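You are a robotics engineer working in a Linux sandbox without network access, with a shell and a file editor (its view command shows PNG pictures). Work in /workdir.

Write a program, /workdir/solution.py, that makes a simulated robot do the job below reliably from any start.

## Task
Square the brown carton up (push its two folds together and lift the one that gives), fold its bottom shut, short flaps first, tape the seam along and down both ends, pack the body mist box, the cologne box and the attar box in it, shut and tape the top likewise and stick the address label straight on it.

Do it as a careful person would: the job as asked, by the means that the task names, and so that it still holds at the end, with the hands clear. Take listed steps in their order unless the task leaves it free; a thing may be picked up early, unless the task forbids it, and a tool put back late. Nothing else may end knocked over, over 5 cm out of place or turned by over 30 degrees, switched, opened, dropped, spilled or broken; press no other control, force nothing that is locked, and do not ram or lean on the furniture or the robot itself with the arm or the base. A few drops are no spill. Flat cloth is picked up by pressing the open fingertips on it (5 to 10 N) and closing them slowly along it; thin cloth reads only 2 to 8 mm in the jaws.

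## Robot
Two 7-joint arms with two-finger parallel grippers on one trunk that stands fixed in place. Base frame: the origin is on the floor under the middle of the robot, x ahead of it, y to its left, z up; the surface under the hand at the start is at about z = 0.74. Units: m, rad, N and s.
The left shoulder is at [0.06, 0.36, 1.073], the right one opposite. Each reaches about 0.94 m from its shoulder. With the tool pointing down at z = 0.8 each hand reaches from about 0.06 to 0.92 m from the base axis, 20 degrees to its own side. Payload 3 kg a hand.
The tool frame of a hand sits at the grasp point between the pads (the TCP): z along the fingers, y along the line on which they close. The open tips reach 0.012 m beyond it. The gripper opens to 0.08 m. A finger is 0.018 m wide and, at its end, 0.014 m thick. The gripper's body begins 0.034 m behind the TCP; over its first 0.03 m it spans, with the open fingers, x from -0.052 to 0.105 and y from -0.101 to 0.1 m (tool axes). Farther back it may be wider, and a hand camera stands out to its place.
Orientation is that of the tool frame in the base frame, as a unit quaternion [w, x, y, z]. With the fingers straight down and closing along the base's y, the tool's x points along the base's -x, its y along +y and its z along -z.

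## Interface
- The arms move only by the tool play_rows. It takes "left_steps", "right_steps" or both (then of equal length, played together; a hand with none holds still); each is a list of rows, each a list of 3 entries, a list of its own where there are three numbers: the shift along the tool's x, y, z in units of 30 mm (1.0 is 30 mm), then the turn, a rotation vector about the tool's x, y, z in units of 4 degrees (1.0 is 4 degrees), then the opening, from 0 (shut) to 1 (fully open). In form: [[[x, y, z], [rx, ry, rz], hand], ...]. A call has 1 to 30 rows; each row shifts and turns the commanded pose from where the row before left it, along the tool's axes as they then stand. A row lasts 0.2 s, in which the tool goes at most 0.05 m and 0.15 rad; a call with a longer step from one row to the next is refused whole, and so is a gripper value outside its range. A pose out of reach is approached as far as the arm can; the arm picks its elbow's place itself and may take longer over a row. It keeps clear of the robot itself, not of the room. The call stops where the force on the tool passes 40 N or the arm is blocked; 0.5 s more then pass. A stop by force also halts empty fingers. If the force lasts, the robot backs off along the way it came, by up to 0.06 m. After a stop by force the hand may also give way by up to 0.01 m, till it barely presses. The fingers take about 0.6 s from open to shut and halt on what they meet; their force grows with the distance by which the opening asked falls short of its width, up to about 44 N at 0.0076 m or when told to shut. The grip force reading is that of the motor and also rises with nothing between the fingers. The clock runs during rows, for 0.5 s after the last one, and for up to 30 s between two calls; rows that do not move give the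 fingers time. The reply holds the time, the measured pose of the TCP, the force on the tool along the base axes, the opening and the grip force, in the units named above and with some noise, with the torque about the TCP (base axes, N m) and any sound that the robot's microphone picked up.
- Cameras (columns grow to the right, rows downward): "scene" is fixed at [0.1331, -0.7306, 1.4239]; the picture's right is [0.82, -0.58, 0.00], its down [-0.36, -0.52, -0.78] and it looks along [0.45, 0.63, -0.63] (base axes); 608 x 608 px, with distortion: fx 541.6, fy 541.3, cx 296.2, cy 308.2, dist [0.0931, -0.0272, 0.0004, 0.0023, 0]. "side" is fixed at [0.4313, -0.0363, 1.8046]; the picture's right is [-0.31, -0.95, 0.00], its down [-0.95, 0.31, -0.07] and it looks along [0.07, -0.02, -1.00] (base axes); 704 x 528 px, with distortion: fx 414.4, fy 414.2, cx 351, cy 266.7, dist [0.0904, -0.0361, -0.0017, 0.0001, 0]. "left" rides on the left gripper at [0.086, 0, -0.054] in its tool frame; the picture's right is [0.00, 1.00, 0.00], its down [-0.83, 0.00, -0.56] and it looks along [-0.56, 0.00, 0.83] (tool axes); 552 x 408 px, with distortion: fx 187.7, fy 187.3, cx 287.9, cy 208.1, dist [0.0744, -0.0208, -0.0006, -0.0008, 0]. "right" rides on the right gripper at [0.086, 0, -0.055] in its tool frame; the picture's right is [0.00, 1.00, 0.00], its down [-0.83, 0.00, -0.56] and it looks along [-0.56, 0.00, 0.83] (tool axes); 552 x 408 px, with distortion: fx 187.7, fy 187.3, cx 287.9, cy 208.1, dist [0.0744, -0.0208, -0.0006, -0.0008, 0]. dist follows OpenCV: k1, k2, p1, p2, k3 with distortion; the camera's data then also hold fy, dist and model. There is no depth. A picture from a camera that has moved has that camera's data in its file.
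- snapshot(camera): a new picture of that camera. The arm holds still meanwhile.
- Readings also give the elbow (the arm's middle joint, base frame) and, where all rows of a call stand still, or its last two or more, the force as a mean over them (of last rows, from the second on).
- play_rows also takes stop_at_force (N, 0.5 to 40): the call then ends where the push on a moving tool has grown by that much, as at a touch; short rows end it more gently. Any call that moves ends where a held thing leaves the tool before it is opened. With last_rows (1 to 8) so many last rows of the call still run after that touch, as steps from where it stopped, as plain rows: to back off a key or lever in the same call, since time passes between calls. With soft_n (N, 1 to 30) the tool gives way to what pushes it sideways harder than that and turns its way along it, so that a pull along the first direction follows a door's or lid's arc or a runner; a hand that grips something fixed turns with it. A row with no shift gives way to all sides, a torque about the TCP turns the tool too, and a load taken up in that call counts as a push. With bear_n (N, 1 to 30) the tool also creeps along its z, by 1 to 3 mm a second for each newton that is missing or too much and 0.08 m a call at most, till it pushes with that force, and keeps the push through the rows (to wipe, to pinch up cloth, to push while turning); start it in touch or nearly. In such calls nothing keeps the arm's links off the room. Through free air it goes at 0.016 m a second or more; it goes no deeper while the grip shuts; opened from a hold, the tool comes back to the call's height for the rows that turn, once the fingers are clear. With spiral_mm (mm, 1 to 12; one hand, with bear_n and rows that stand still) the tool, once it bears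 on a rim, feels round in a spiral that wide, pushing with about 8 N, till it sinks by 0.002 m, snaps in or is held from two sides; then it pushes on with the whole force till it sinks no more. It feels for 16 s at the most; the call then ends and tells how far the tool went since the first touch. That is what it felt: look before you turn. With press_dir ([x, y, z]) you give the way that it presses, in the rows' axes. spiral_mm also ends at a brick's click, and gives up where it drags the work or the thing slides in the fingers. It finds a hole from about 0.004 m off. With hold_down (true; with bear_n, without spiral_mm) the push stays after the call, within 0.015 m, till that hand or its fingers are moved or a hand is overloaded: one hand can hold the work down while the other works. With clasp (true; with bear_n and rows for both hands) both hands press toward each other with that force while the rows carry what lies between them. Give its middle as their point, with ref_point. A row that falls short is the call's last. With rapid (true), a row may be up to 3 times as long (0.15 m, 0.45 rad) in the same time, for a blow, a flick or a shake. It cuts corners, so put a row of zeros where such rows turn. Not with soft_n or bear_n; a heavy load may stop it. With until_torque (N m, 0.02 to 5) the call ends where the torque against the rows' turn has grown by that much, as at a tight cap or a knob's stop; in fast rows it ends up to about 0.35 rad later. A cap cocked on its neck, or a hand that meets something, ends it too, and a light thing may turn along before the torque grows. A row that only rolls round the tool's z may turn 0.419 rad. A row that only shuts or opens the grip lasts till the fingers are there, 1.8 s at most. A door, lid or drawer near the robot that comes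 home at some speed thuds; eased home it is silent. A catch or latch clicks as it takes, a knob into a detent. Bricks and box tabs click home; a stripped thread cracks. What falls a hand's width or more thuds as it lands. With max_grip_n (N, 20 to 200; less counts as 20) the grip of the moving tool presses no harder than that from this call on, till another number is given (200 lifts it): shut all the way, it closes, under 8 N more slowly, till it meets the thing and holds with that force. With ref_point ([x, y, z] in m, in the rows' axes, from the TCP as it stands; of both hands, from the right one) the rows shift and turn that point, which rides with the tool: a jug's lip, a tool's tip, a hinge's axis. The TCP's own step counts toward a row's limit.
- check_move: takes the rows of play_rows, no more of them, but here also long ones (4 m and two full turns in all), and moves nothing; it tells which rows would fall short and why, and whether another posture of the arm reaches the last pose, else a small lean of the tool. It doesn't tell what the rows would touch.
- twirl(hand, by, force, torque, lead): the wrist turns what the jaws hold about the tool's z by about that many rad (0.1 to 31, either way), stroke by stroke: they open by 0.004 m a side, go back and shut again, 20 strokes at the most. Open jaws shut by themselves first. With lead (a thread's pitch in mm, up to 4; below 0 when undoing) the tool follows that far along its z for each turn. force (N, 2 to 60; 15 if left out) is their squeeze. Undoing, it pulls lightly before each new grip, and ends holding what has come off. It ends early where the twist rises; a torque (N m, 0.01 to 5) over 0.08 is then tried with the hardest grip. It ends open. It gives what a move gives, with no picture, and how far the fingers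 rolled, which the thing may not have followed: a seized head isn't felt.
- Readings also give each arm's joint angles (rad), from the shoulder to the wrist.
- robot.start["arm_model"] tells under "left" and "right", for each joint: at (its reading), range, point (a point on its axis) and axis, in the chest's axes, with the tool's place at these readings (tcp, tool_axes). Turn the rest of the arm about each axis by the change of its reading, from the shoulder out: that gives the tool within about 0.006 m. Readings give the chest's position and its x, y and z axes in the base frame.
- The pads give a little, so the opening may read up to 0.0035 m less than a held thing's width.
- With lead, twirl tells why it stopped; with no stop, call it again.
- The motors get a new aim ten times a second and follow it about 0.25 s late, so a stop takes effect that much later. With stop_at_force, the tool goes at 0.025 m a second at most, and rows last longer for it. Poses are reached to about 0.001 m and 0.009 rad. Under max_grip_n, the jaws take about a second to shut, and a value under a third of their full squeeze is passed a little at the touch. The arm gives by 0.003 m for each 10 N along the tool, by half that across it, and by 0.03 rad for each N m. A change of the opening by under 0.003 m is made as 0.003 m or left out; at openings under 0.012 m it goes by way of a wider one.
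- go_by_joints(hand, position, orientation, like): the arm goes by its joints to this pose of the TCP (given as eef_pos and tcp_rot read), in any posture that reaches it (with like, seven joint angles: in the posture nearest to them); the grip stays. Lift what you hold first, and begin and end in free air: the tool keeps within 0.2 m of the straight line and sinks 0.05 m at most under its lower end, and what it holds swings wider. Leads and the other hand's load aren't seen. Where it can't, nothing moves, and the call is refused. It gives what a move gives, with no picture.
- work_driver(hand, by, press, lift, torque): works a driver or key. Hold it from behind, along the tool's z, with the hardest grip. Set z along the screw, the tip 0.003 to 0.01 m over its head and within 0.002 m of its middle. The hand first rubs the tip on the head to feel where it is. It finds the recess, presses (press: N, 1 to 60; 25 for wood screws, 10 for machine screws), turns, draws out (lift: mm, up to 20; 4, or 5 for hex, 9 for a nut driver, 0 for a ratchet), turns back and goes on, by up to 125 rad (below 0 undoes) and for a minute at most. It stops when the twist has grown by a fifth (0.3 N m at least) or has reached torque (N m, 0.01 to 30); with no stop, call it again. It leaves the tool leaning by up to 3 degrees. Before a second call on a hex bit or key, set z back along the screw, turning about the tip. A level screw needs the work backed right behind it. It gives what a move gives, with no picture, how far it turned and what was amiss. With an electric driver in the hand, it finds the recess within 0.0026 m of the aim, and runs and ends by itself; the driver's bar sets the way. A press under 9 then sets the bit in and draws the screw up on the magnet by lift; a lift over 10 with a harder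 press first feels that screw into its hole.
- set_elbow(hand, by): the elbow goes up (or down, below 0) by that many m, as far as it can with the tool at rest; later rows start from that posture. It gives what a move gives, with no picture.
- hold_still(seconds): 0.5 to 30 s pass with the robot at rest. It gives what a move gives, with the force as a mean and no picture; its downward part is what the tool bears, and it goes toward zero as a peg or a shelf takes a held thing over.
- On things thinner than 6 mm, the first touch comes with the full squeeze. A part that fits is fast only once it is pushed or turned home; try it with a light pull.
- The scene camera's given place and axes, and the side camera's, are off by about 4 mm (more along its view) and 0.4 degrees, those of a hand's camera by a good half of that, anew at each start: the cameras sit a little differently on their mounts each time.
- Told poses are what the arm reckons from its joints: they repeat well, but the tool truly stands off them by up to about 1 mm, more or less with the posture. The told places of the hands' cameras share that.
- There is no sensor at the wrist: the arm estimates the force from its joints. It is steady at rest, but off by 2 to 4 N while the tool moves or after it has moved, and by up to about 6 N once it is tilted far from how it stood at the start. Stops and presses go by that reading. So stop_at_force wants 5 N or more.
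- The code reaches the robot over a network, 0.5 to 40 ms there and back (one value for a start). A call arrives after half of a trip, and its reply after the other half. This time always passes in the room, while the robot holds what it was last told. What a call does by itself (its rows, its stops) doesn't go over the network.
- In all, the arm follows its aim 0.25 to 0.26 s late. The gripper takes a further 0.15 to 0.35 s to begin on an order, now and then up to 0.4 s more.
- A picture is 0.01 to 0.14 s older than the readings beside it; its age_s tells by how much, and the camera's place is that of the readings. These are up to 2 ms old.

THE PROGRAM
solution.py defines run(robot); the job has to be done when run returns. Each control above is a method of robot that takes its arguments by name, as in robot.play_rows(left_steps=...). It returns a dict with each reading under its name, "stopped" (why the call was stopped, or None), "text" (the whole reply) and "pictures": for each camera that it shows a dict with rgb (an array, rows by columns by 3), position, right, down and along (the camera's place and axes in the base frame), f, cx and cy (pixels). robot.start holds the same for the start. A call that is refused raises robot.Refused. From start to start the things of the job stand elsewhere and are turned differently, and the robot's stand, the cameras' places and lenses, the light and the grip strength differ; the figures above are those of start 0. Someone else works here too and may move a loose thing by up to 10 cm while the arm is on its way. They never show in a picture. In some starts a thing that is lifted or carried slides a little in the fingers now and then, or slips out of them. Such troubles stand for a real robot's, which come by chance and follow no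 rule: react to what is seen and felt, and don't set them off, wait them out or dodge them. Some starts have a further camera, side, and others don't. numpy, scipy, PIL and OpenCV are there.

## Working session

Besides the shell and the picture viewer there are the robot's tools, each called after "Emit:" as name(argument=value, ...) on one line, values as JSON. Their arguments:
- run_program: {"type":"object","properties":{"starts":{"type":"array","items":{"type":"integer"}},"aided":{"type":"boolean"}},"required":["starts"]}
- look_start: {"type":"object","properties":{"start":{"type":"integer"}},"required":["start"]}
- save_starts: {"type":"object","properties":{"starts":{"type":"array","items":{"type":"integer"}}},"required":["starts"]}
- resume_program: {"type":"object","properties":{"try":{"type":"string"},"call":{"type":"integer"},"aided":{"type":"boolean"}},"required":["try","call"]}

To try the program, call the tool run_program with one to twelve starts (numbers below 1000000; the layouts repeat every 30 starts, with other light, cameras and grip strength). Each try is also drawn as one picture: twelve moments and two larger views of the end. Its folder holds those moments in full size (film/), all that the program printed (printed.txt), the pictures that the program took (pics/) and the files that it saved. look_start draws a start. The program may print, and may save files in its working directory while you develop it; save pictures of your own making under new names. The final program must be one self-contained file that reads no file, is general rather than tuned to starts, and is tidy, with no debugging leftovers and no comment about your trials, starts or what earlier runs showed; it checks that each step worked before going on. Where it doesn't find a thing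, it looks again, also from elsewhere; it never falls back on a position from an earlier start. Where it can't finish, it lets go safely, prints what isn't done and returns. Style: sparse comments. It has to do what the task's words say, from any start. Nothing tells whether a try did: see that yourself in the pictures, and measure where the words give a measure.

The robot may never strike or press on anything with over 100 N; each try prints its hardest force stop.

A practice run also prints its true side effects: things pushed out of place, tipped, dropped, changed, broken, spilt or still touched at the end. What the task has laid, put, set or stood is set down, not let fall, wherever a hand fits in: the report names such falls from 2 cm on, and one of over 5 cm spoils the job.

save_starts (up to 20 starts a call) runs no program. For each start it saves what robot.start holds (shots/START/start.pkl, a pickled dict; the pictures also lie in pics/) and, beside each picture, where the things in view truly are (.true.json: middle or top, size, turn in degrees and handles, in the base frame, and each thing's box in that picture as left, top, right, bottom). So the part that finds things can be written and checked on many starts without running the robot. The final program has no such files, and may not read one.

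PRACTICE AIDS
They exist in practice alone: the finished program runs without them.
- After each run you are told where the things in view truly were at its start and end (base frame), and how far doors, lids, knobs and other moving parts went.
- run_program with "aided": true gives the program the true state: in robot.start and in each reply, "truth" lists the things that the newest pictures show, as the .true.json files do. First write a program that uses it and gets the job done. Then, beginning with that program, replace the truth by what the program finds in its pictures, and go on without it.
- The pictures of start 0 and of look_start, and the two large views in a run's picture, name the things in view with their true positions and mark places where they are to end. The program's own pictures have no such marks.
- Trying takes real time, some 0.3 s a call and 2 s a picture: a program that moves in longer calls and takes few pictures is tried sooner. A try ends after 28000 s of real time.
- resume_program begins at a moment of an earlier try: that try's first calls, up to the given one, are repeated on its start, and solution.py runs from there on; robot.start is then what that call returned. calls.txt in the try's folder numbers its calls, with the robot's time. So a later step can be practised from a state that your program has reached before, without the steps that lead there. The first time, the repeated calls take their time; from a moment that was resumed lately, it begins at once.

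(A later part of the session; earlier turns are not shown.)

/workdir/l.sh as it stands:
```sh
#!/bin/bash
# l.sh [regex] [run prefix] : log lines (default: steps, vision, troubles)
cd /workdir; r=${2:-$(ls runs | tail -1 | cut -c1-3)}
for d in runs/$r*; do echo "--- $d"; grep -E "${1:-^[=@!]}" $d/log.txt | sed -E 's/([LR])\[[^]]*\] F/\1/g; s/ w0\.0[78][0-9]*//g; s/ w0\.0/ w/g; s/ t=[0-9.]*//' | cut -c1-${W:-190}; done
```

```bash
cd /workdir && cat src/dev.py && cat tmp/hook.py && cat t.sh mk.sh && sed -n 440,462p src/j_job.py
```

```text
# ---- DEV
import time as _time, pickle as _pickle, sys as _sys, traceback as _tb, zlib as _z, base64 as _b64
np.set_printoptions(precision=4, suppress=True, linewidth=200)
_LOG = open("log.txt", "w"); _REC = open("rec.pkl", "wb"); _T0 = _time.time()
_RESUME = _HOOK = None; _UPTO = 99; _STRICT = False; _FAILS = 4; _PEEK = ()
def log(*a):
    print(*a, file=_LOG); _LOG.flush()
def _where(n=2):
    f = _sys._getframe(); out = []
    while f:
        if isinstance(f.f_locals.get('self'), (Job, Roller, Scene)) and f.f_code.co_name not in ('attempt', 'shoot') and f.f_code.co_name[0] not in '_<': out.append(f.f_code.co_name)
        f = f.f_back
    return '.'.join(out[:n])
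class Spy:
    def __init__(s, robot):
        s._r = robot; s.start = robot.start; s.Refused = robot.Refused; s.n = s.fails = 0; s.truth = {}; s.fresh = set(); s.seen = {}; s.k = 0; s.last = robot.start; s.take(robot.start); s.brief(); s.tag = ''
    def take(s, r):
        if r.get("truth"):
            s.fresh = set()
            for t in r["truth"]:
                n = t["name"].replace("brown carton ", ""); s.truth[n] = t; s.fresh.add(n)
    def __getattr__(s, name):
        f = getattr(s._r, name)
        def g(**kw):
            s.n += 1
            try: r = f(**kw)
            except s.Refused as e:
                log(f"!#{s.n} {name} REFUSED {e}"); raise
            s.take(r)
            if "clock" in r:
                s.last = r; w = _where()
                _pickle.dump((name, kw, {**{k: v for k, v in r.items() if k != "pictures"}, 'call': s.n, 'where': w}), _REC); _REC.flush()
                extra = [l[:140] for l in r["text"].split("\n") if not l.startswith(("left_", "right_", "chest", "clock", "left joints", "right joints", "stops so far"))]
                hs = [h for h in (L, R) if h + "_steps" in kw or kw.get("hand") == h] or [L, R]
                bad = any(not e.startswith('heard') or 'thud' in e for e in extra)
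                log(f"{'!' * bad}#{s.n} {w}{'/J' * (name == 'go_by_joints')} t={r['clock']}", *[f"{h[0].upper()}{r[h+'_eef_pos']} F{np.round(r[h+'_wrist_force']).astype(int).tolist()} w{r[h+'_grip_width']}".replace(", ", ",") for h in hs], *extra, s.brief())
            return r
        return g
    def brief(s):
        out = []
        for n in sorted(s.fresh, key=lambda n: n.split()[1:2] + [n]):
            t = s.truth[n]
            if "now" in t: k, x, v = "".join(w[0] for w in n.split()[:2]), vec(t['now'] / 2.5), f"{t['now']:.0f}"
            else:
                c = t.get('centre', t.get('top')); k = n.replace("brown ", "").replace("red tape ", "").replace("address ", "")[:6]
                x = vec(*np.array(c) / 0.0015, t.get('yaw', 0) / 1.5, t.get('tilt', 0) / 1.5); v = f"{np.round(np.array(c) * 1000).astype(int).tolist()}y{t.get('yaw'):.0f}t{t.get('tilt')}".replace(" ", "")
            if k in ("bw", "lw", "inside"):
                if k == "inside" or "right wall" in s.fresh: continue
                a = t['now'] if k == 'lw' else 180 - t['now']; k, x, v = "rw", vec(a / 2.5), f"{a:.0f}"
            if n in ("label feeder", "carton leaflet"): k = n[-6:]
            if k not in s.seen: s.seen[k] = x
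            if np.abs(s.seen[k] - x).max() > 1: out.append(f"{k}={v}"); s.seen[k] = x
        return "| " + " ".join(out) if out else ""
    def snapshot(s, camera, tag=None):
        r = s.__getattr__("snapshot")(camera=camera); p = dict(r["pictures"][camera]); s.k += 1; tag = tag or _where()
        name = f"d{s.k:03d}_{tag}_{camera}"
        cv2.imwrite(name + ".png", p.pop("rgb")[:, :, ::-1]); p["truth"] = dict(s.truth); p["fresh"] = set(s.fresh); p["call"] = s.n
        if camera in HANDS: p['tool'] = s.job.arms.measured(camera); p['opening'] = s.job.arms.width(camera); sc = s.job.scene; p['belief'] = (sc.carton, sc.skew, sc.flaps.copy(), dict(sc.places))
        _pickle.dump(p, open(name + ".pkl", "wb")); log("pic", s.k, tag, camera, s.brief())
        return r
def _true(T, n):
    k = {'flat carton': 'brown carton', 'tape gun': 'red tape gun', 'label': 'address label', 'leaflet': 'carton leaflet'}.get(n, n)
    if k not in T: return None
    F = flat_pose(*T[k]['centre'], T[k]['yaw'] + 90 * ('box' in n))
    return F @ shift(0.07) if n == 'flat carton' else F
def _fmt(K): return f'({K[0,3]:.3f},{K[1,3]:.3f},{yaw_of(K):.0f})'
def _err(K, T): return '' if T is None else f' err {(K[0,3]-T[0,3])*1000:.0f},{(K[1,3]-T[1,3])*1000:.0f},{wrap(yaw_of(K)-yaw_of(T),180):.1f}'
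_see, _see_carton, _fit, _spot = Scene.see, Scene.see_carton, fit, spot; _Q = []
def fit(*a):
    r = _fit(*a); _Q.append(f'{r[1]:.2f}'); return r
def spot(*a):
    r = _spot(*a); _Q.append(f's{r[1]:.2f}'); return r
def _see2(self, name, *a, **k):
    _Q.clear(); r = _see(self, name, *a, **k)
    log('@see', name, *_Q, _fmt(self.places[name]) + _err(self.places[name], _true(self.arms.robot.truth, name)) if r else 'NOT SEEN'); return r
def _see_carton2(self, *a, **k):
    _Q.clear(); r = _see_carton(self, *a, **k); t = self.arms.robot.truth.get('brown carton')
    log('@carton', self.arms.robot.k, *_Q, _fmt(self.carton) + _err(self.carton, t and flat_pose(*t['centre'], t['yaw']) @ shift(-0.07 * sin(self.arms.robot.truth['right wall']['now'] - 90), math.copysign(0.0717, t['centre'][2] - 0.83))) + f' skew {self.skew:.0f} {self.flaps.round().astype(int).tolist()}' if r else 'NOT SEEN'); return r
Scene.see, Scene.see_carton = _see2, _see_carton2
def _watch(n):
    f = getattr(Scene, n)
    def g(self, *a):
        _Q.clear(); r = f(self, *a); log('@' + n, self.arms.robot.k, *[x for x in a if isinstance(x, str)], *_Q[-2:], _fmt(r) if np.ndim(r) else r); return r
    setattr(Scene, n, g)
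for _n in 'still_there', 'between_hands', 'is_taped', 'is_packed', 'see_label': _watch(_n)
_let_go = Job.let_go
def _let_go2(self):
    e = _sys.exc_info()[1]
    log('!FAILED', str(e)[:70], *[f.name for f in _tb.extract_tb(e.__traceback__) if f.name not in ('attempt', 'need', 'play', 'check', 'move')]); self.arms.robot.snapshot('scene', 'fail')
    self.arms.robot.fails += 1
    if _STRICT or self.arms.robot.fails > _FAILS: raise KeyError(e)
    _let_go(self)
Job.let_go = _let_go2
def run(robot):
    spy = Spy(robot); first = 0
    if _RESUME:
        st = _pickle.loads(_z.decompress(_b64.b64decode(_RESUME))); spy.start = st['start']; first = st['k']; spy.n = st['n']; spy.truth = st['truth']; spy.seen = st['seen']
    job = spy.job = Job(spy)
    if _RESUME:
        job.__dict__.update(st['job']); job.scene.__dict__.update(st['scene']); job.arms.__dict__.update(st['arms'])
    if _HOOK: job.arms.last = robot.start; job.arms.aim = {h: job.arms.measured(h) for h in HANDS}; job.arms.opening = {h: job.arms.width(h) for h in HANDS}; exec(_HOOK)
    strip = lambda r: {k: v for k, v in r.items() if k not in ('pictures', 'truth')}
    for k, (name, step) in list(enumerate(job.steps()))[first:_UPTO]:
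        job.arms.last = strip(job.arms.last); but = lambda o, *n: {a: b for a, b in o.__dict__.items() if a not in n}
        open(f'state{k:02d}.z', 'wb').write(_z.compress(_pickle.dumps(dict(k=k, n=spy.n, start=strip(spy.start), truth=spy.truth, seen=spy.seen, job=but(job, 'arms', 'scene'), scene=but(job.scene, 'arms'), arms=but(job.arms, 'robot', 'chains')))))
        log(f'== {k} {name} call {spy.n} real {_time.time() - _T0:.0f}', *([s[0] + _fmt(v) for s, v in job.stands.items()] if k == 1 else []))
        try: job.attempt(step)
        except (Failed, KeyError, robot.Refused) as e:
            print('Stopped at', k, name, str(e)[:100]); log('!STOP', k, repr(e)[:100]); return
        except Exception:
            log('!CRASH', _tb.format_exc()); raise
        if k in _PEEK: spy.snapshot('scene', f'after{k}')
    job.arms.rest(*HANDS); log('== done real', round(_time.time() - _T0))
def test(job):
    arms, scene = job.arms, job.scene
    job.look(); home = scene.places[GUN]
    for target in (0.69, -0.38, -168), (0.44, -0.5, -5), (0.66, -0.6, -161):
        log('== target', target)
        job.homes[GUN] = home; arms.rest(*HANDS)
        place = job.hover(GUN, lambda at: {R: above(at @ GUN_GRIP, 0.14)}) @ turn(X, 180, HANDLE)
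        goal = flat_pose(*target[:2], TABLE, target[2])
        grip, *way = max((fetching(place, goal, c, 0) for c in (-X, X)), key=lambda w: scene.rate(w, AT_GUN, blocks=scene.around(GUN)).min())
        try:
            arms.reach(right=above(grip, 0.05), grip=0.08); job.grasp(R, grip, 0.07, (0.017, 0.036), 20)
            arms.rise(R, level=way[0][2, 3], speed=0.08); arms.travel(right=way[0]); arms.move(right=way, speed=0.06)
        except Failed as e: log('!setup', e)
        arms.grip([R], 0.08); job.back_off()
        job.lost = [GUN]; job.attempt(job.find_lost); job.attempt(job.tidy_gun)
try: test(job)
except Exception as e: log('!CRASH', _tb.format_exc()[-300:])
#!/bin/bash
# troubles of a run
cd /workdir; W=400 ./l.sh '^!|== done' $1 | grep -vE "^!#[0-9]+ (put\.|pack ).*force on the tool changed|^!#[0-9]+ [a-z_./J]+ [LR][^a-z]*(w[0-9]* *)?([LR][^a-z]*(w[0-9]* *)?)?hardest" | sed -E "s/hand out of reach, approached as far as the arm can/OOR/; s/; the comma.*(one|far a?|as far) +\|/ |/; s/stopped in row [0-9]+ \((left|right) hand\): //; s/the held thing left the tool(; the comman?)?/SLIP/" | cut -c1-${W:-150}
#!/bin/bash
# mk.sh "py settings" [rundir step] : dev build; prints the call number to resume from
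cd /workdir; cat src/[a-w]_*.py src/dev.py > solution.py; echo "$1" >> solution.py
if [ -n "$2" ]; then python3 - <<F
import zlib,base64,pickle,glob
d=glob.glob('runs/$2*')[0]; b=open(f'{d}/state{$3:02d}.z','rb').read(); print(d,'call',pickle.loads(zlib.decompress(b))['n']); open('solution.py','a').write(f'_RESUME={base64.b64encode(b)!r}\n')
F
fi
python3 -m py_compile solution.py
            hold = inv(start) @ vec(arms.aim[L], arms.aim[R])
            arms.both([t @ hold for t in way[1:]], speed=0.06, spin=0.4, rest=1)
            scene.places["flat carton"] = goal
        raise Failed("the flat carton could not be slid clear")

    def squeeze(self):
        """Pushes the flat carton's folds together and lifts the right one."""
        arms, scene = self.arms, self.scene
        flat = self.lay_out()
        arms.reach(*above(flat @ at_folds(0.014), 0.05), level=TABLE + 0.15)
        need(scene.between_hands(flat), "the flat carton was not where it had been")
        arms.both(above(flat @ at_folds(0.014), 0.02), speed=0.05, grip=0.05)
        need(not arms.feel(12, **hands(above(flat @ at_folds(0.014), 0.003))), "the fingers came down on something")
        arms.both([flat @ at_folds(0.007), flat @ at_folds(0)], speed=0.012, rest=2)
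        arms.both(flat @ lifting_fold(5), speed=0.012)
        arms.both([flat @ lifting_fold(angle) for angle in range(10, 26, 5)], speed=0.04, rest=2)
        need((arms.force(R) - arms.force(L)) @ flat[:3, 0] > 9, "the fold did not come up")
        return flat

    def erect(self):
        arms, scene = self.arms, self.scene
        if scene.carton is not None:
            return
```

```bash
cd /workdir && cat src/f_cam.py | sed -n 1,125p; sed -n 1,40p src/b_kin.py; ls runs | tail -22
```

```text
# ---------------------------------------------------------------- pictures

CAMERA_IN_TOOL = pose((0.086, 0, -0.054), axes((-0.562, 0, 0.827), Y))
TABLE_TINT = vec(-0.19, -0.18)
CELL = 0.005
XS, YS = np.arange(0.1, 1.15, CELL), np.arange(-0.95, 0.65, CELL)


class Picture:
    """A hand camera's picture, sorted into the colours of the things."""

    def __init__(self, data, tool, opening):
        self.tool, self.opening = tool, opening
        self.at = np.array(data["position"], float)
        self.axes = np.column_stack([data["right"], data["down"], data["along"]]).astype(float)
        self.focal, self.centre = vec(data["f"], data.get("fy", data["f"])), vec(data["cx"], data["cy"])
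        self.dist = np.asarray(data.get("dist", np.zeros(5)), float)
        fingers = grid([0.008], np.outer((-1, 1), opening / 2 + vec(0.005, 0.008)).flat, np.linspace(-0.02, 0.006, 9))
        masks = colours(data["rgb"], self.project(apply(tool, fingers)))
        self.masks = {name: cv2.GaussianBlur(np.float32(mask), (0, 0), 0.8) for name, mask in masks.items()}
        self.planes = np.moveaxis(np.float32(data["rgb"]), 2, 0)
        self.clear = np.ones(data["rgb"].shape[:2], np.float32)

    def correct(self, mount_error):
        """Puts the camera where it truly is and blanks out the gripper."""
        self.at += self.tool[:3, :3] @ mount_error
        finger = np.vstack([grid([-0.011, 0.011], [-0.002, 0.018], [0.014]),
                            grid([-0.016, 0.016], [0, 0.035], [-0.036])])
        body = grid([-0.02, 0.02], np.linspace(-0.1, 0.1, 9), [-0.031, -0.06])
        finger += Y * self.opening / 2
        return self.blank(apply(self.tool, part) for part in (finger, finger * (1, -1, 1), body))

    def blank(self, parts):
        for points in parts:
            cv2.fillConvexPoly(self.clear, cv2.convexHull(np.int32(self.project(points)).reshape(-1, 2)), 0)
        return self

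    def project(self, points):
        q = (np.asarray(points, float) - self.at) @ self.axes
        x, y = np.moveaxis(q[..., :2] / np.maximum(q[..., 2:], 0.01), -1, 0)
        r2 = np.minimum(x * x + y * y, ((self.centre / self.focal) ** 2).sum())
        k1, k2, p1, p2, k3 = self.dist
        gain = 1 + r2 * (k1 + r2 * (k2 + r2 * k3)) + 2 * np.clip(p1 * y + p2 * x, -0.1, 0.1)
        return np.stack([x * gain + p2 * r2, y * gain + p1 * r2], -1) * self.focal + self.centre

    def shows(self, colour, points):
        """For each point, how much it has the colour and whether it is in view."""
        pixels = self.project(points)
        clear = pick(self.clear, pixels)
        return pick(self.masks[colour], pixels) * clear, clear

    def warmth(self, points):
        red, _, blue = (pick(cv2.GaussianBlur(plane, (0, 0), 1.5), self.project(points)) for plane in self.planes)
        return np.log((red + 2) / (blue + 2))


def pick(image, pixels):
    return ndimage.map_coordinates(image, [pixels[..., 1], pixels[..., 0]], order=1)


def colours(rgb, fingers):
    """The cast is taken from the pixels of the grey fingers, then more exactly from the table."""
    logs = np.log(cv2.GaussianBlur(np.float32(rgb), (0, 0), 0.8) + 2)
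    tint = logs[..., :2] - logs[..., 1:]
    tint -= [np.median(pick(tint[..., k], fingers)) - 0.01 for k in (0, 1)]
    light = logs[..., 1] - math.log(120)
    for radius in 0.12, 0.07, 0.05:
        table = np.linalg.norm(tint - TABLE_TINT, axis=2) < radius
        if table.mean() > 0.02:
            tint -= np.median(tint[table], 0) - TABLE_TINT
            light -= np.median(light[table])
    hue, strength = np.degrees(np.arctan2(tint[..., 1], tint[..., 0])), np.linalg.norm(tint, axis=2)
    from_table = np.linalg.norm(tint - TABLE_TINT, axis=2)

    def like(low, high, least):
        return (low < hue) & (hue < high) & (strength > least)

    def filled(mask):
        return cv2.morphologyEx(np.uint8(mask), cv2.MORPH_CLOSE, np.ones((5, 5)))

    def glossy(mask, sheen=False):
        core = ndimage.binary_opening(mask | sheen, iterations=2)
        return ndimage.binary_dilation(core, iterations=10, mask=filled(mask | glints | shade))

    printed = cv2.morphologyEx(light, cv2.MORPH_TOPHAT, np.ones((7, 7))) > 0.12
    glints = (from_table > 0.1) & (printed | (strength < 0.25) & (light > 0))
    shade = (from_table > 0.16) & (strength < 0.25) & (light < -0.6)
    grey = strength < 0.15
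    return {"table": from_table < 0.085, "card": like(42, 73, 0.24), "red": like(-8, 25, 0.5),
            "crimson": glossy(like(-35, 22, 0.25)), "yellow": glossy(like(74, 110, 0.2)),
            "navy": glossy(like(-150, -85, 0.18) & (from_table > 0.11), like(-118, -60, 0.06) & glints),
            "white": filled(grey & (light > 0)), "dark": grey & (light < -0.05), "black": grey & (light < -0.3)}


def viewing(eye, target, fingers):
    """The tool pose whose camera looks from eye at target, with the fingers on the given side."""
    along = unit(np.subtract(target, eye))
    return pose(eye, axes(along, np.cross(fingers, along))) @ inv(CAMERA_IN_TOOL)


def share(pictures, colour, points):
    """For each point, the share of the pictures that show the colour there."""
    has, clear = np.sum([p.shows(colour, points) for p in pictures], 0)
    return has / np.maximum(clear, 1)


def plan_view(pictures, colour, height, xs=XS, ys=YS):
    return share(pictures, colour, np.stack(np.broadcast_arrays(xs[:, None], ys, TABLE + height), -1))


def spot(pictures, patches, yaws, allowed):
    """Searches the allowed cells for patches of (colour, weight, height, points). Returns x, y, yaw and the score."""
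    if not allowed.any():
        return np.zeros(3), 0.0
    cells = math.ceil(max(np.linalg.norm(p[3], axis=1).max() for p in patches) / CELL)
    window = tuple(slice(max(0, k.min() - cells), k.max() + cells + 1) for k in np.nonzero(allowed))
    xs, ys = XS[window[0]], YS[window[1]]
    views = {key: plan_view(pictures, *key, xs, ys) for key in {(colour, height) for colour, _, height, _ in patches}}
    bins = (np.arange(-cells, cells + 2) - 0.5) * CELL
    best = -9, 0, 0, 0
    for yaw in yaws:
        score = np.where(allowed[window], 0, -9.0)
        for colour, weight, height, points in patches:


# ---------------------------------------------------------------- reach and clearance

EASY = vec(0.2, 0.0, 0.2, 2.2, 0.0, 1.2, -0.8)
EASE = vec(0.5, 0.5, 0.5, 0.25, 0.15, 0.25, 0)
GIRTH = 0.118


class Chain:
    """One arm's joints, from the model that the robot tells. Works on many poses at once."""

    def __init__(self, model, chest):
        self.at = np.array(model["at"])
        self.low, self.high = np.array(model["range"]).T
        self.points = np.array(model["point"]) + chest
        self.axes = np.array([unit(a) for a in model["axis"]])
        self.tool = pose(np.add(model["tcp"], chest), Rotation.from_matrix(np.array(model["tool_axes"]).T).as_matrix())

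    def forward(self, joints):
        """The tool's places and axes, and each joint's point and axis."""
        r, p = np.tile(np.eye(3), (len(joints), 1, 1)), np.zeros((len(joints), 3))
        points, directions = [], []
        for point, axis, angles in zip(self.points, self.axes, (joints - self.at).T):
            points.append(r @ point + p)
            directions.append(r @ axis)
            r = r @ Rotation.from_rotvec(np.outer(angles, axis)).as_matrix()
            p = points[-1] - r @ point
        return r @ self.tool[:3, 3] + p, r @ self.tool[:3, :3], np.stack(points, 1), np.stack(directions, 1)

    def postures(self, goals, near=None):
        """Joint angles for the poses, comfortable or near to given ones, and their margins (below 0: out of reach)."""
        goals = np.reshape(goals, (-1, 4, 4))
        q = np.tile(EASY, (len(goals), 1)) if near is None else np.array(near)
        for k in range(24):
            p, r, points, directions = self.forward(q)
            error = np.hstack([goals[:, :3, 3] - p, np.cross(r[:, :, 2], goals[:, :3, 2])])
            columns = np.concatenate([np.cross(directions, p[:, None] - points), directions], 2)
            free = (EASY - q) * EASE * (k < 18 and near is None)
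            wanted = error - np.einsum("nji,nj->ni", columns, free)
073_start102
073_start103
073_start104
073_start105
073_start106
073_start107
073_start108
073_start109
074_start106
075_start106
076_start106
076_start91
077_start110
077_start111
077_start112
077_start113
077_start114
077_start115
077_start116
077_start117
077_start118
077_start119
```

```bash
cd /workdir && W=230 ./t.sh 077 | head -90
```

```text
--- runs/077_start110
!#161 tape.shut R[-2,0,0] w heard: thud SLIPded pose is now the measured one 
!FAILED SLIP shut tape reach travel
!#214 fetch_gun.find_lost R[1,1,-2] w219 the force on the tool changed by as much as was asked | gun=[503,-638,769]y17t0
== done real 1574
--- runs/077_start111
== done real 1313
--- runs/077_start112
!#92 erect L[2,4,-1] w5 R[3,-4,-1] w5 the force on the tool passed its limit at 40 N (the readings are from after the stop); the commanded pose is | carton=[532,3,926]y-90t47 rw=135
!FAILED the force on the tool passed its limit erect both
!#95 put_down.let_go L[0,2,-3] w5 R[0,-4,1] w5 the force on the tool changed by as much as was asked | carton=[538,2,836]y-84t47
!FAILED not found: flat carton erect squeeze lay_out look_at_flat hover survey
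!FAILED not found: flat carton erect squeeze lay_out look_at_flat hover survey
!FAILED not found: flat carton erect squeeze lay_out look_at_flat hover survey
!FAILED not found: flat carton erect squeeze lay_out look_at_flat hover survey
!FAILED not found: flat carton erect squeeze lay_out look_at_flat hover survey
!STOP 1 Failed('not found: flat carton')
--- runs/077_start113
== done real 1312
--- runs/077_start114
!#422 tape.shut R[-1,-1,-1] w heard: thud SLIPded pose is now the measured one 
!FAILED SLIP; the comm shut tape reach rise
!#487 fetch_gun.find_lost R[0,0,-1] right OOR: row 20 (row 20: the arm is stretched; short by 0.004 m and 0.0 rad) 
!FAILED a pose was out of reach park find_lost fetch_gun reach travel
!#490 back_off.let_go L[0,2,-2] R[1,-2,2] right OOR: row 2 (row 2: the arm is stretched; short by 0.005 m and 0.0 rad) 
!#515 fetch_gun.find_lost R[-3,0,0] w219 the force on the tool changed by as much as was asked; the commanded pose now lies on the row's line, as far  
== done real 1657
--- runs/077_start115
!FAILED the body mist box lies where it cannot be taken for packing pack take_box take hover <lambda> choose_grip
== done real 1320
--- runs/077_start116
== done real 1364
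--- runs/077_start117
!#167 tape.shut R[0,-2,0] w heard: thud SLIPded pose is now the measured one 
!FAILED SLIP shut tape reach rise
!#195 grasp.fetch_gun R[-1,-2,1] the force on the tool passed its limit at 40 N (the readings are from after the stop); the commanded pose is  | eaflet=[898,-379,873]y-90t0
!FAILED the force on the tool passed its limit  park find_lost fetch_gun grasp
!#218 grasp.fetch_gun R[0,-1,-2] the force on the tool changed by as much as was asked | eaflet=[901,-379,873]y-90t0
!#232 grasp.fetch_gun R[0,-2,0] the force on the tool changed by as much as was asked | eaflet=[904,-379,873]y-91t0
!#246 grasp.fetch_gun R[-1,-1,0] the force on the tool changed by as much as was asked; the commanded pose now lies on the row's line, as far  
!#261 grasp.fetch_gun R[0,1,-1] the force on the tool changed by as much as was asked | eaflet=[906,-380,873]y-91t0
!#275 grasp.fetch_gun R[0,-1,-1] the force on the tool changed by as much as was asked | eaflet=[909,-380,873]y-92t0
!#289 grasp.fetch_gun R[0,-2,0] the force on the tool changed by as much as was asked; the commanded pose now lies on the row's line, as far  
!FAILED the fallen tape gun could not be brought back park find_lost fetch_gun
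!#322 grasp.fetch_gun R[1,0,0] the force on the tool changed by as much as was asked | eaflet=[911,-380,873]y-92t0
!#336 grasp.fetch_gun R[0,0,-1] the force on the tool changed by as much as was asked | eaflet=[913,-381,873]y-93t0
!FAILED the body mist box lies where it cannot be taken for packing pack take_box take hover <lambda> choose_grip
!#702 tape.shut R[-2,0,-1] w SLIPded pose is now the measured one 
!FAILED SLIP shut tape reach travel
!#732 fetch_gun.find_lost R[-1,-2,-2] w SLIP | eaflet=[940,-383,873]y-100t0 gun=[718,-171,769]y-25t178
!FAILED SLIP; the comm park find_lost fetch_gun rise
!#804 grasp.fetch_gun R[-1,-1,1] w697 the force on the tool changed by as much as was asked | gun=[722,-162,767]y-31t176
!FAILED the fallen tape gun could not be brought back park find_lost fetch_gun
!#870 grasp.fetch_gun R[1,0,0] w697 the force on the tool changed by as much as was asked; the commanded pose now lies on the row's line, as far  
!#884 grasp.fetch_gun R[-2,-1,0] w697 the force on the tool changed by as much as was asked; the commanded pose now lies on the row's line, as far  
!#897 grasp.fetch_gun R[-1,0,4] the force on the tool passed its limit at 47 N (the readings are from after the stop); the commanded pose is  
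!FAILED the force on the tool passed its limit  park find_lost fetch_gun grasp
!#919 grasp.fetch_gun R[2,-3,1] the force on the tool passed its limit at 47 N (the readings are from after the stop); the commanded pose is  
!FAILED the force on the tool passed its limit  park find_lost fetch_gun grasp
!#941 grasp.fetch_gun R[0,-2,3] w697 the force on the tool passed its limit at 51 N (the readings are from after the stop); the commanded pose is  
!FAILED the force on the tool passed its limit  park find_lost fetch_gun grasp
!#965 grasp.fetch_gun R[-1,-2,1] the force on the tool passed its limit at 48 N (the readings are from after the stop); the commanded pose is  
!FAILED the force on the tool passed its limit  park find_lost fetch_gun grasp
!STOP 10 KeyError(Failed('the force on the tool passed its limit at 48 N (the 
--- runs/077_start118
!#61 carry.put L[0,-1,1] w105 heard: thud SLIP | attar =[561,74,758]y27t0
!FAILED SLIP park put carry reach travel
!FAILED the roller lost the carton shut tape roll_tape roll
!#260 tape.shut R[-2,0,-2] w heard: thud SLIPded pose is now the measured one 
!FAILED SLIP; the comm shut tape reach travel
!#287 fetch_gun.find_lost R[-1,0,-1] right OOR: row 1 (row 1: joint 7 at its end (1 is at the shoulder); short by 0.024 m and 0.0 
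!FAILED a pose was out of reach park find_lost fetch_gun reach
!#290 back_off.let_go L[0,0,0] R[-1,0,-2] right OOR: row 3 (row 3: joint 7 at its end (1 is at the shoulder); short by 0.005 m and 0.0 
!#307 fetch_gun.find_lost R[1,0,-2] right OOR: row 1 (row 1: joint 7 at its end (1 is at the shoulder); short by 0.019 m and 0.0 
!FAILED a pose was out of reach park find_lost fetch_gun reach
!#310 back_off.let_go L[0,-1,0] R[0,0,-1] right OOR: row 4 (row 4: joint 7 at its end (1 is at the shoulder); short by 0.005 m and 0.0 | gun=[882,-161,767]y-118t176
!#330 fetch_gun.find_lost R[1,0,-1] right OOR: row 2 (row 2: joint 7 at its end (1 is at the shoulder); short by 0.006 m and 0.0 
!FAILED a pose was out of reach park find_lost fetch_gun reach
!#333 back_off.let_go L[-1,0,0] R[1,0,-2] right OOR: row 4 (row 4: joint 7 at its end (1 is at the shoulder); short by 0.005 m and 0.0 | gun=[891,-159,768]y-110t174
!#352 fetch_gun.find_lost R[0,1,-1] right OOR: row 2 (row 2: joint 7 at its end (1 is at the shoulder); short by 0.01 m and 0.0  
!FAILED a pose was out of reach park find_lost fetch_gun reach
!#355 back_off.let_go L[-1,0,0] R[0,0,-3] right OOR: row 5 (row 5: joint 7 at its end (1 is at the shoulder); short by 0.005 m and 0.0 
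!#375 fetch_gun.find_lost R[0,-1,-2] right OOR: row 1 (row 1: joint 7 at its end (1 is at the shoulder); short by 0.01 m and 0.0  
!FAILED a pose was out of reach park find_lost fetch_gun reach
!#378 back_off.let_go L[1,-2,0] R[0,-2,-2] right OOR: row 3 (row 3: joint 7 at its end (1 is at the shoulder); short by 0.005 m and 0.0 
!#395 fetch_gun.find_lost R[-1,0,-1] right OOR: row 25 (row 25: joint 7 at its end (1 is at the shoulder); short by 0.007 m and 0 | gun=[917,-154,767]y-112t176
!FAILED a pose was out of reach park find_lost fetch_gun reach travel
!#398 back_off.let_go L[0,0,-1] R[0,0,-1] right OOR: row 2 (row 2: joint 7 at its end (1 is at the shoulder); short by 0.004 m and 0.0 
!FAILED a pose was out of reach shut settle make_room park find_lost fetch_gun reach travel
!#426 fetch_gun.find_lost R[-1,-1,-1] right OOR: row 24 (row 24: joint 7 at its end (1 is at the shoulder); short by 0.016 m and 0 | gun=[927,-152,767]y-114t176
```

```bash
cd /workdir && grep -h "left the tool" runs/0[5-7]*/log.txt | grep -v "^!FAILED" | sed -E 's/stopped in row.*left the tool[^|]*//' | grep -E " R\[" | cut -c1-200 | tail -40
```

```text
!#457 tape.shut t=867.3 R[0.5324,-0.2763,1.0798] F[4,3,2] w0.0 heard: thud 
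!#471 tape.shut t=863.0 R[0.4692,-0.4528,1.025] F[2,-2,2] w0.0 heard: thud 
!#471 tape.shut t=862.0 R[0.4706,-0.4487,1.0264] F[2,-1,1] w0.0 heard: thud 
!#441 fetch_gun.find_lost t=915.7 R[0.4677,-0.4531,0.8263] F[4,-1,0] w0.0 heard: thud | gun=[508,-494,786]y11t90
!#164 tape.shut t=309.3 R[0.4675,-0.5288,0.9283] F[1,-3,-1] w0.0 | fb=87 gun=[476,-539,769]y13t0
!#195 fetch_gun.find_lost t=375.9 R[0.4386,-0.5669,0.8389] F[0,-4,-1] w0.0 | gun=[474,-553,769]y14t0
!#217 carry.put t=389.5 R[0.4635,-0.3963,1.0953] F[-1,-3,0] w0.0 heard: thud | gun=[363,-243,788]y-14t33
!#412 tape.shut t=759.6 R[0.4953,-0.5828,1.0816] F[1,-2,-2] w0.0 heard: thud 
!#157 take.tape t=281.0 R[0.5088,-0.6412,0.8019] F[-2,0,-1] w0.0 | gun=[550,-610,769]y-5t0
!#168 tape.shut t=310.9 R[0.5309,-0.5099,1.1478] F[0,1,0] w0.0 heard: thud 
!#526 tape.shut t=938.6 R[0.5137,-0.664,0.9443] F[0,4,-1] w0.0 heard: thud 
!#170 tape.shut t=320.8 R[0.5303,-0.1921,1.1488] F[-1,1,-2] w0.0 heard: thud, thud 
!#471 tape.shut t=870.6 R[0.5856,-0.5356,1.0795] F[-1,0,1] w0.0 heard: thud | bt=87
!#472 tape.shut t=873.3 R[0.5834,-0.5434,1.0795] F[-2,0,0] w0.0 heard: thud | bt=87
!#68 fetch_gun.find_lost t=187.9 R[0.5486,-0.6387,0.9087] F[-1,0,0] w0.0 heard: thud | gun=[545,-688,769]y68t175
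!#147  t=385.0 R[0.663,-0.537,1.0498] F[-2,-1,0] w0.0167 | gun=[632,-696,792]y53t89
!#161 tape.shut t=296.0 R[0.513,-0.4714,1.1483] F[-2,0,0] w0.0 heard: thud 
!#422 tape.shut t=786.5 R[0.459,-0.6668,1.0804] F[-1,-1,-1] w0.0 heard: thud 
!#167 tape.shut t=305.3 R[0.5285,-0.5619,1.09] F[0,-2,0] w0.0 heard: thud 
!#702 tape.shut t=1411.6 R[0.5923,-0.3334,1.0805] F[-2,0,-1] w0.0 
!#732 fetch_gun.find_lost t=1470.4 R[0.639,-0.2672,0.9601] F[-1,-2,-2] w0.0 | eaflet=[940,-383,873]y-100t0 gun=[718,-171,769]y-25t178
!#260 tape.shut t=452.7 R[0.6949,-0.196,1.147] F[-2,0,-2] w0.0 heard: thud 
```

```bash
cd /workdir && sed -n 52,104p src/b_kin.py; cat tools/stubs.py; cat tools/dryg.py; cat ds.sh
```

```text
    def within_reach(self, poses):
        """The poses, moved toward or away from the shoulder where the elbow could not stretch or bend enough."""
        poses = np.array(poses)
        for _ in range(12):
            elbows = self.postures(poses)[0][:, 3]
            steps = 0.01 * (elbows > self.high[3] - 0.01) - 0.015 * (elbows < 0.8)
            if not steps.any():
                break
            for t, step in zip(poses, steps):
                t[:2, 3] += step * unit((apply(t, -0.21 * Z) - self.points[1])[:2])
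        return poses

    def links(self, joints):
        """Points inside the hand (the first four), the wrist, the forearm and the elbow, all about GIRTH thick."""
        p, r, points, directions = self.forward(joints)
        wrist, along = points[:, 5], directions[:, 4]
        forearm = along * ((points[:, 3] - wrist) * along).sum(1, keepdims=True)
        hand = [p + r @ (0, y, z) for y, z in ((-0.04, -0.1), (0.04, -0.1), (0, -0.17), (0, -0.235))]
        arm = [wrist + forearm * part + directions[:, 5] * aside
               for part, aside in ((0, 0), (0, 0.07), (0.2, 0.06), (0.4, 0.035), (0.6, 0), (0.8, 0))]
        return np.stack(hand + arm + [points[:, 3] + directions[:, 3] * aside for aside in (-0.055, 0, 0.055)], 1)


def grid(*ticks):
    return np.array(list(itertools.product(*ticks)), float)


def balls(points, radius):
    return np.column_stack([points, np.full(len(points), radius)])


def moved(frames, shape):
    return np.vstack([np.column_stack([apply(t, shape[:, :3]), shape[:, 3]]) for t in np.reshape(frames, (-1, 4, 4))])


def hand_shape(opening):
    finger = opening / 2 + 0.007
    return np.vstack([
        balls(grid([0], [-finger, finger], [0.004, -0.012, -0.028]), 0.01),
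        balls(grid([-0.011, 0.011], np.linspace(-0.091, 0.091, 11), [-0.044]), 0.01),
        balls(grid([0], np.linspace(-0.075, 0.075, 5), [-0.075]), 0.028),
        balls([(-0.034, 0, -0.064), (0.097, 0, -0.067)], 0.024),
        balls(grid([0], [0], [-0.14, -0.21]), 0.065)])


def clearance(shape, blocks):
    """The least distance between balls and blocks, each given as its middle's pose and its half size."""
    least = 1.0
    for frame, half in blocks:
        q = np.abs(apply(inv(frame), shape[:, :3])) - half
        least = min(least, (np.linalg.norm(np.maximum(q, 0), axis=1) + np.minimum(q.max(1), 0) - shape[:, 3]).min())
    return least
def need(c,t): pass
def _shoot(self,*hands): self.arms.robot.pics+=len(hands); return [None]*len(hands)
def _table(self,p): b=np.uint8(LAYOUT['bare']); self.near,self.left,self.top=LAYOUT['near'],LAYOUT['left'],cv2.fillConvexPoly(b,cv2.convexHull(cv2.findNonZero(b)),1)>0
def _see(self,name,pictures,within=9):
    if name not in self.places: self.places[name]=LAYOUT['places'][name]
    if name=='label': self.places['feeder']=self.places[name]
    return True
Scene.shoot,Scene.see_table,Scene.see=_shoot,_table,_see
Scene.see_carton=lambda self,p: True
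def _press(self,starts,towards,force,give,reach=0.012,first=0.0):
    d=first+force*give; self.move(**starts,speed=0.05); self.move(**{h:pose(towards[h]*d)@starts[h] for h in starts},speed=0.015,rest=4); return {h:d for h in starts}
Arms.press=_press
Job.check_load=lambda *a: None
def _hold(self,start,force): self.arms.move(above(start,-0.003),speed=0.02,rest=12)
Job.hold=_hold
def _rpress(self,p,force):
    self.point=p; self.arms.move(right=self.hand(p,force),speed=0.03,spin=0.25,rest=2); self.arms.heard='rip'+'snap'*(p==CUTTING[2]); return force
Roller.press=_rpress
Scene.still_there=lambda self,n,*h: True
_share=share; share=lambda *a: np.ones(3)
def _taped(self,_f=Scene.is_taped):
    try: _f(self)
    except AttributeError: return True
Scene.is_taped=_taped
def _label(self,frame,_f=Scene.see_label):
    try: _f(self,frame)
    except AttributeError: pass
    self.nl=getattr(self,'nl',0)+1; return None if self.nl==1 else pose()
Scene.see_label=_label
def _grip(self,hands,opening,force=200,_g=Arms.grip):
    w=sys._getframe(1).f_locals.get('widths'); _g(self,hands,w[1]-0.005 if w else opening,force)
Arms.grip=_grip
Job.attempt=lambda self,step: step()

Scene.between_hands=lambda self,f: True
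# Monte Carlo of fetch_gun: python3 tools/dryg.py N layouts...
import sys; _src=open('/workdir/tools/dry.py').read().split("if __name__==")[0]; exec(_src)
import copy
def sample(rng,sc):
    while True:
        side=rng.choice([1,1,0,-1,-1]); x,y,yaw=rng.uniform(sc.near+.06,.8),rng.uniform(-.75,-.15),rng.uniform(-180,180)
        P={1:pose(),0:shift(z=.06)@turn(X,90),-1:shift(z=.058)@turn(Y,-5)@turn(X,180)}[side]
        P=flat_pose(x,y,TABLE,yaw)@P
        if clearance(moved(P,GUN_SHAPE),sc.around(GUN))>0: return side,P
def one(n,N,only=None):
    global LAYOUT
    LAYOUT=LAY[n]; d=Dry(n); job=Job(d); d.job=job; d.step=0; job.look(); d.step=10; sc=job.scene; out=[]
    for k in ['flat carton',*BOXES]: del sc.places[k]
    sc.carton=job.stands['top']; sc.flaps[:]=50; job.arms.rest(*HANDS); home=sc.places[GUN]; rng=np.random.default_rng(n)
    keep=copy.deepcopy((d.q,d.T,job.arms.aim,job.arms.last)); st={}
    g0=Job.grasp
    def grasp(hand,goal,*a): st['rel']=inv(goal)@sc.places[GUN]; st['n']+=1; return g0(job,hand,goal,*a)
    def survey(*a):
        P=sc.places[GUN]; T=job.arms.aim[R]@st['rel']; side=round(P[2,2])
        if abs(T[2,2]-P[2,2])<.01 and side<1 and st['len']==4: sc.places[GUN]=T; st['n']+=10
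        elif side<0:
            t=job.arms.aim[R]; f=st['way'][1][:3,3]-t[:3,3]; sc.places[GUN]=flat_pose(*t[:2,3],TABLE,deg(math.atan2(f[1],f[0])))@shift(0.133,0.018)
        else: sc.places[GUN]=flat_pose(*T[:2,3],TABLE,yaw_of(T))
        job.arms.rest(R)
    def wh(P): st['way']=w=Job.way_home(job,P); st['len']=len(w); return w
    job.grasp,sc.survey,job.way_home=grasp,survey,wh
    b0=d.boxes; d.boxes=lambda:{k:v for k,v in b0().items() if k!='tape'}
    for i in range(N):
        side,P=sample(rng,sc)
        if only is not None and i!=only: continue
        d.q,d.T,job.arms.aim,job.arms.last=copy.deepcopy(keep); d.worst={}; st['n']=0; sc.places[GUN]=P; job.homes[GUN]=home; msg=''
        try: job.fetch_gun()
        except Failed as e: msg='FAILED'
        bad={t:{k:v for k,v in w.items() if v<-0.004 and 'JUMP' not in k} for t,w in d.worst.items()}
        txt=' | '.join(t.split('.')[1].replace('fetch_gun','fg')+' '+' '.join(k if v==-1 else f'{k}={v*1000:.0f}' for k,v in sorted(w.items(),key=lambda e:e[1])[:2]) for t,w in bad.items() if w)
        out.append((side,bool(txt or msg),f'{n}/{i} side {side} {fmt(P)} goes {st["n"]} {msg} {txt}'))
    return out
if __name__=='__main__':
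    import multiprocessing as mp
    if '/' in sys.argv[1]: n,i=map(int,sys.argv[1].split('/')); print(one(n,i+1,i)); sys.exit()
    with mp.Pool(2) as p: res=sum(p.starmap(one,[(int(n),int(sys.argv[1])) for n in sys.argv[2:]],1),[])
    for s in 1,0,-1:
        r=[x for x in res if x[0]==s]; print('== side',s,sum(x[1] for x in r),'of',len(r))
        for x in r:
            if x[1]: print(x[2][:190])
#!/bin/bash
awk '/^==/{h=$2; next} {print h, $0}' /workdir/tmp/dry.txt | grep -vE " l.body-K=2$| ..q4=0.0.$" | cut -c1-120
```

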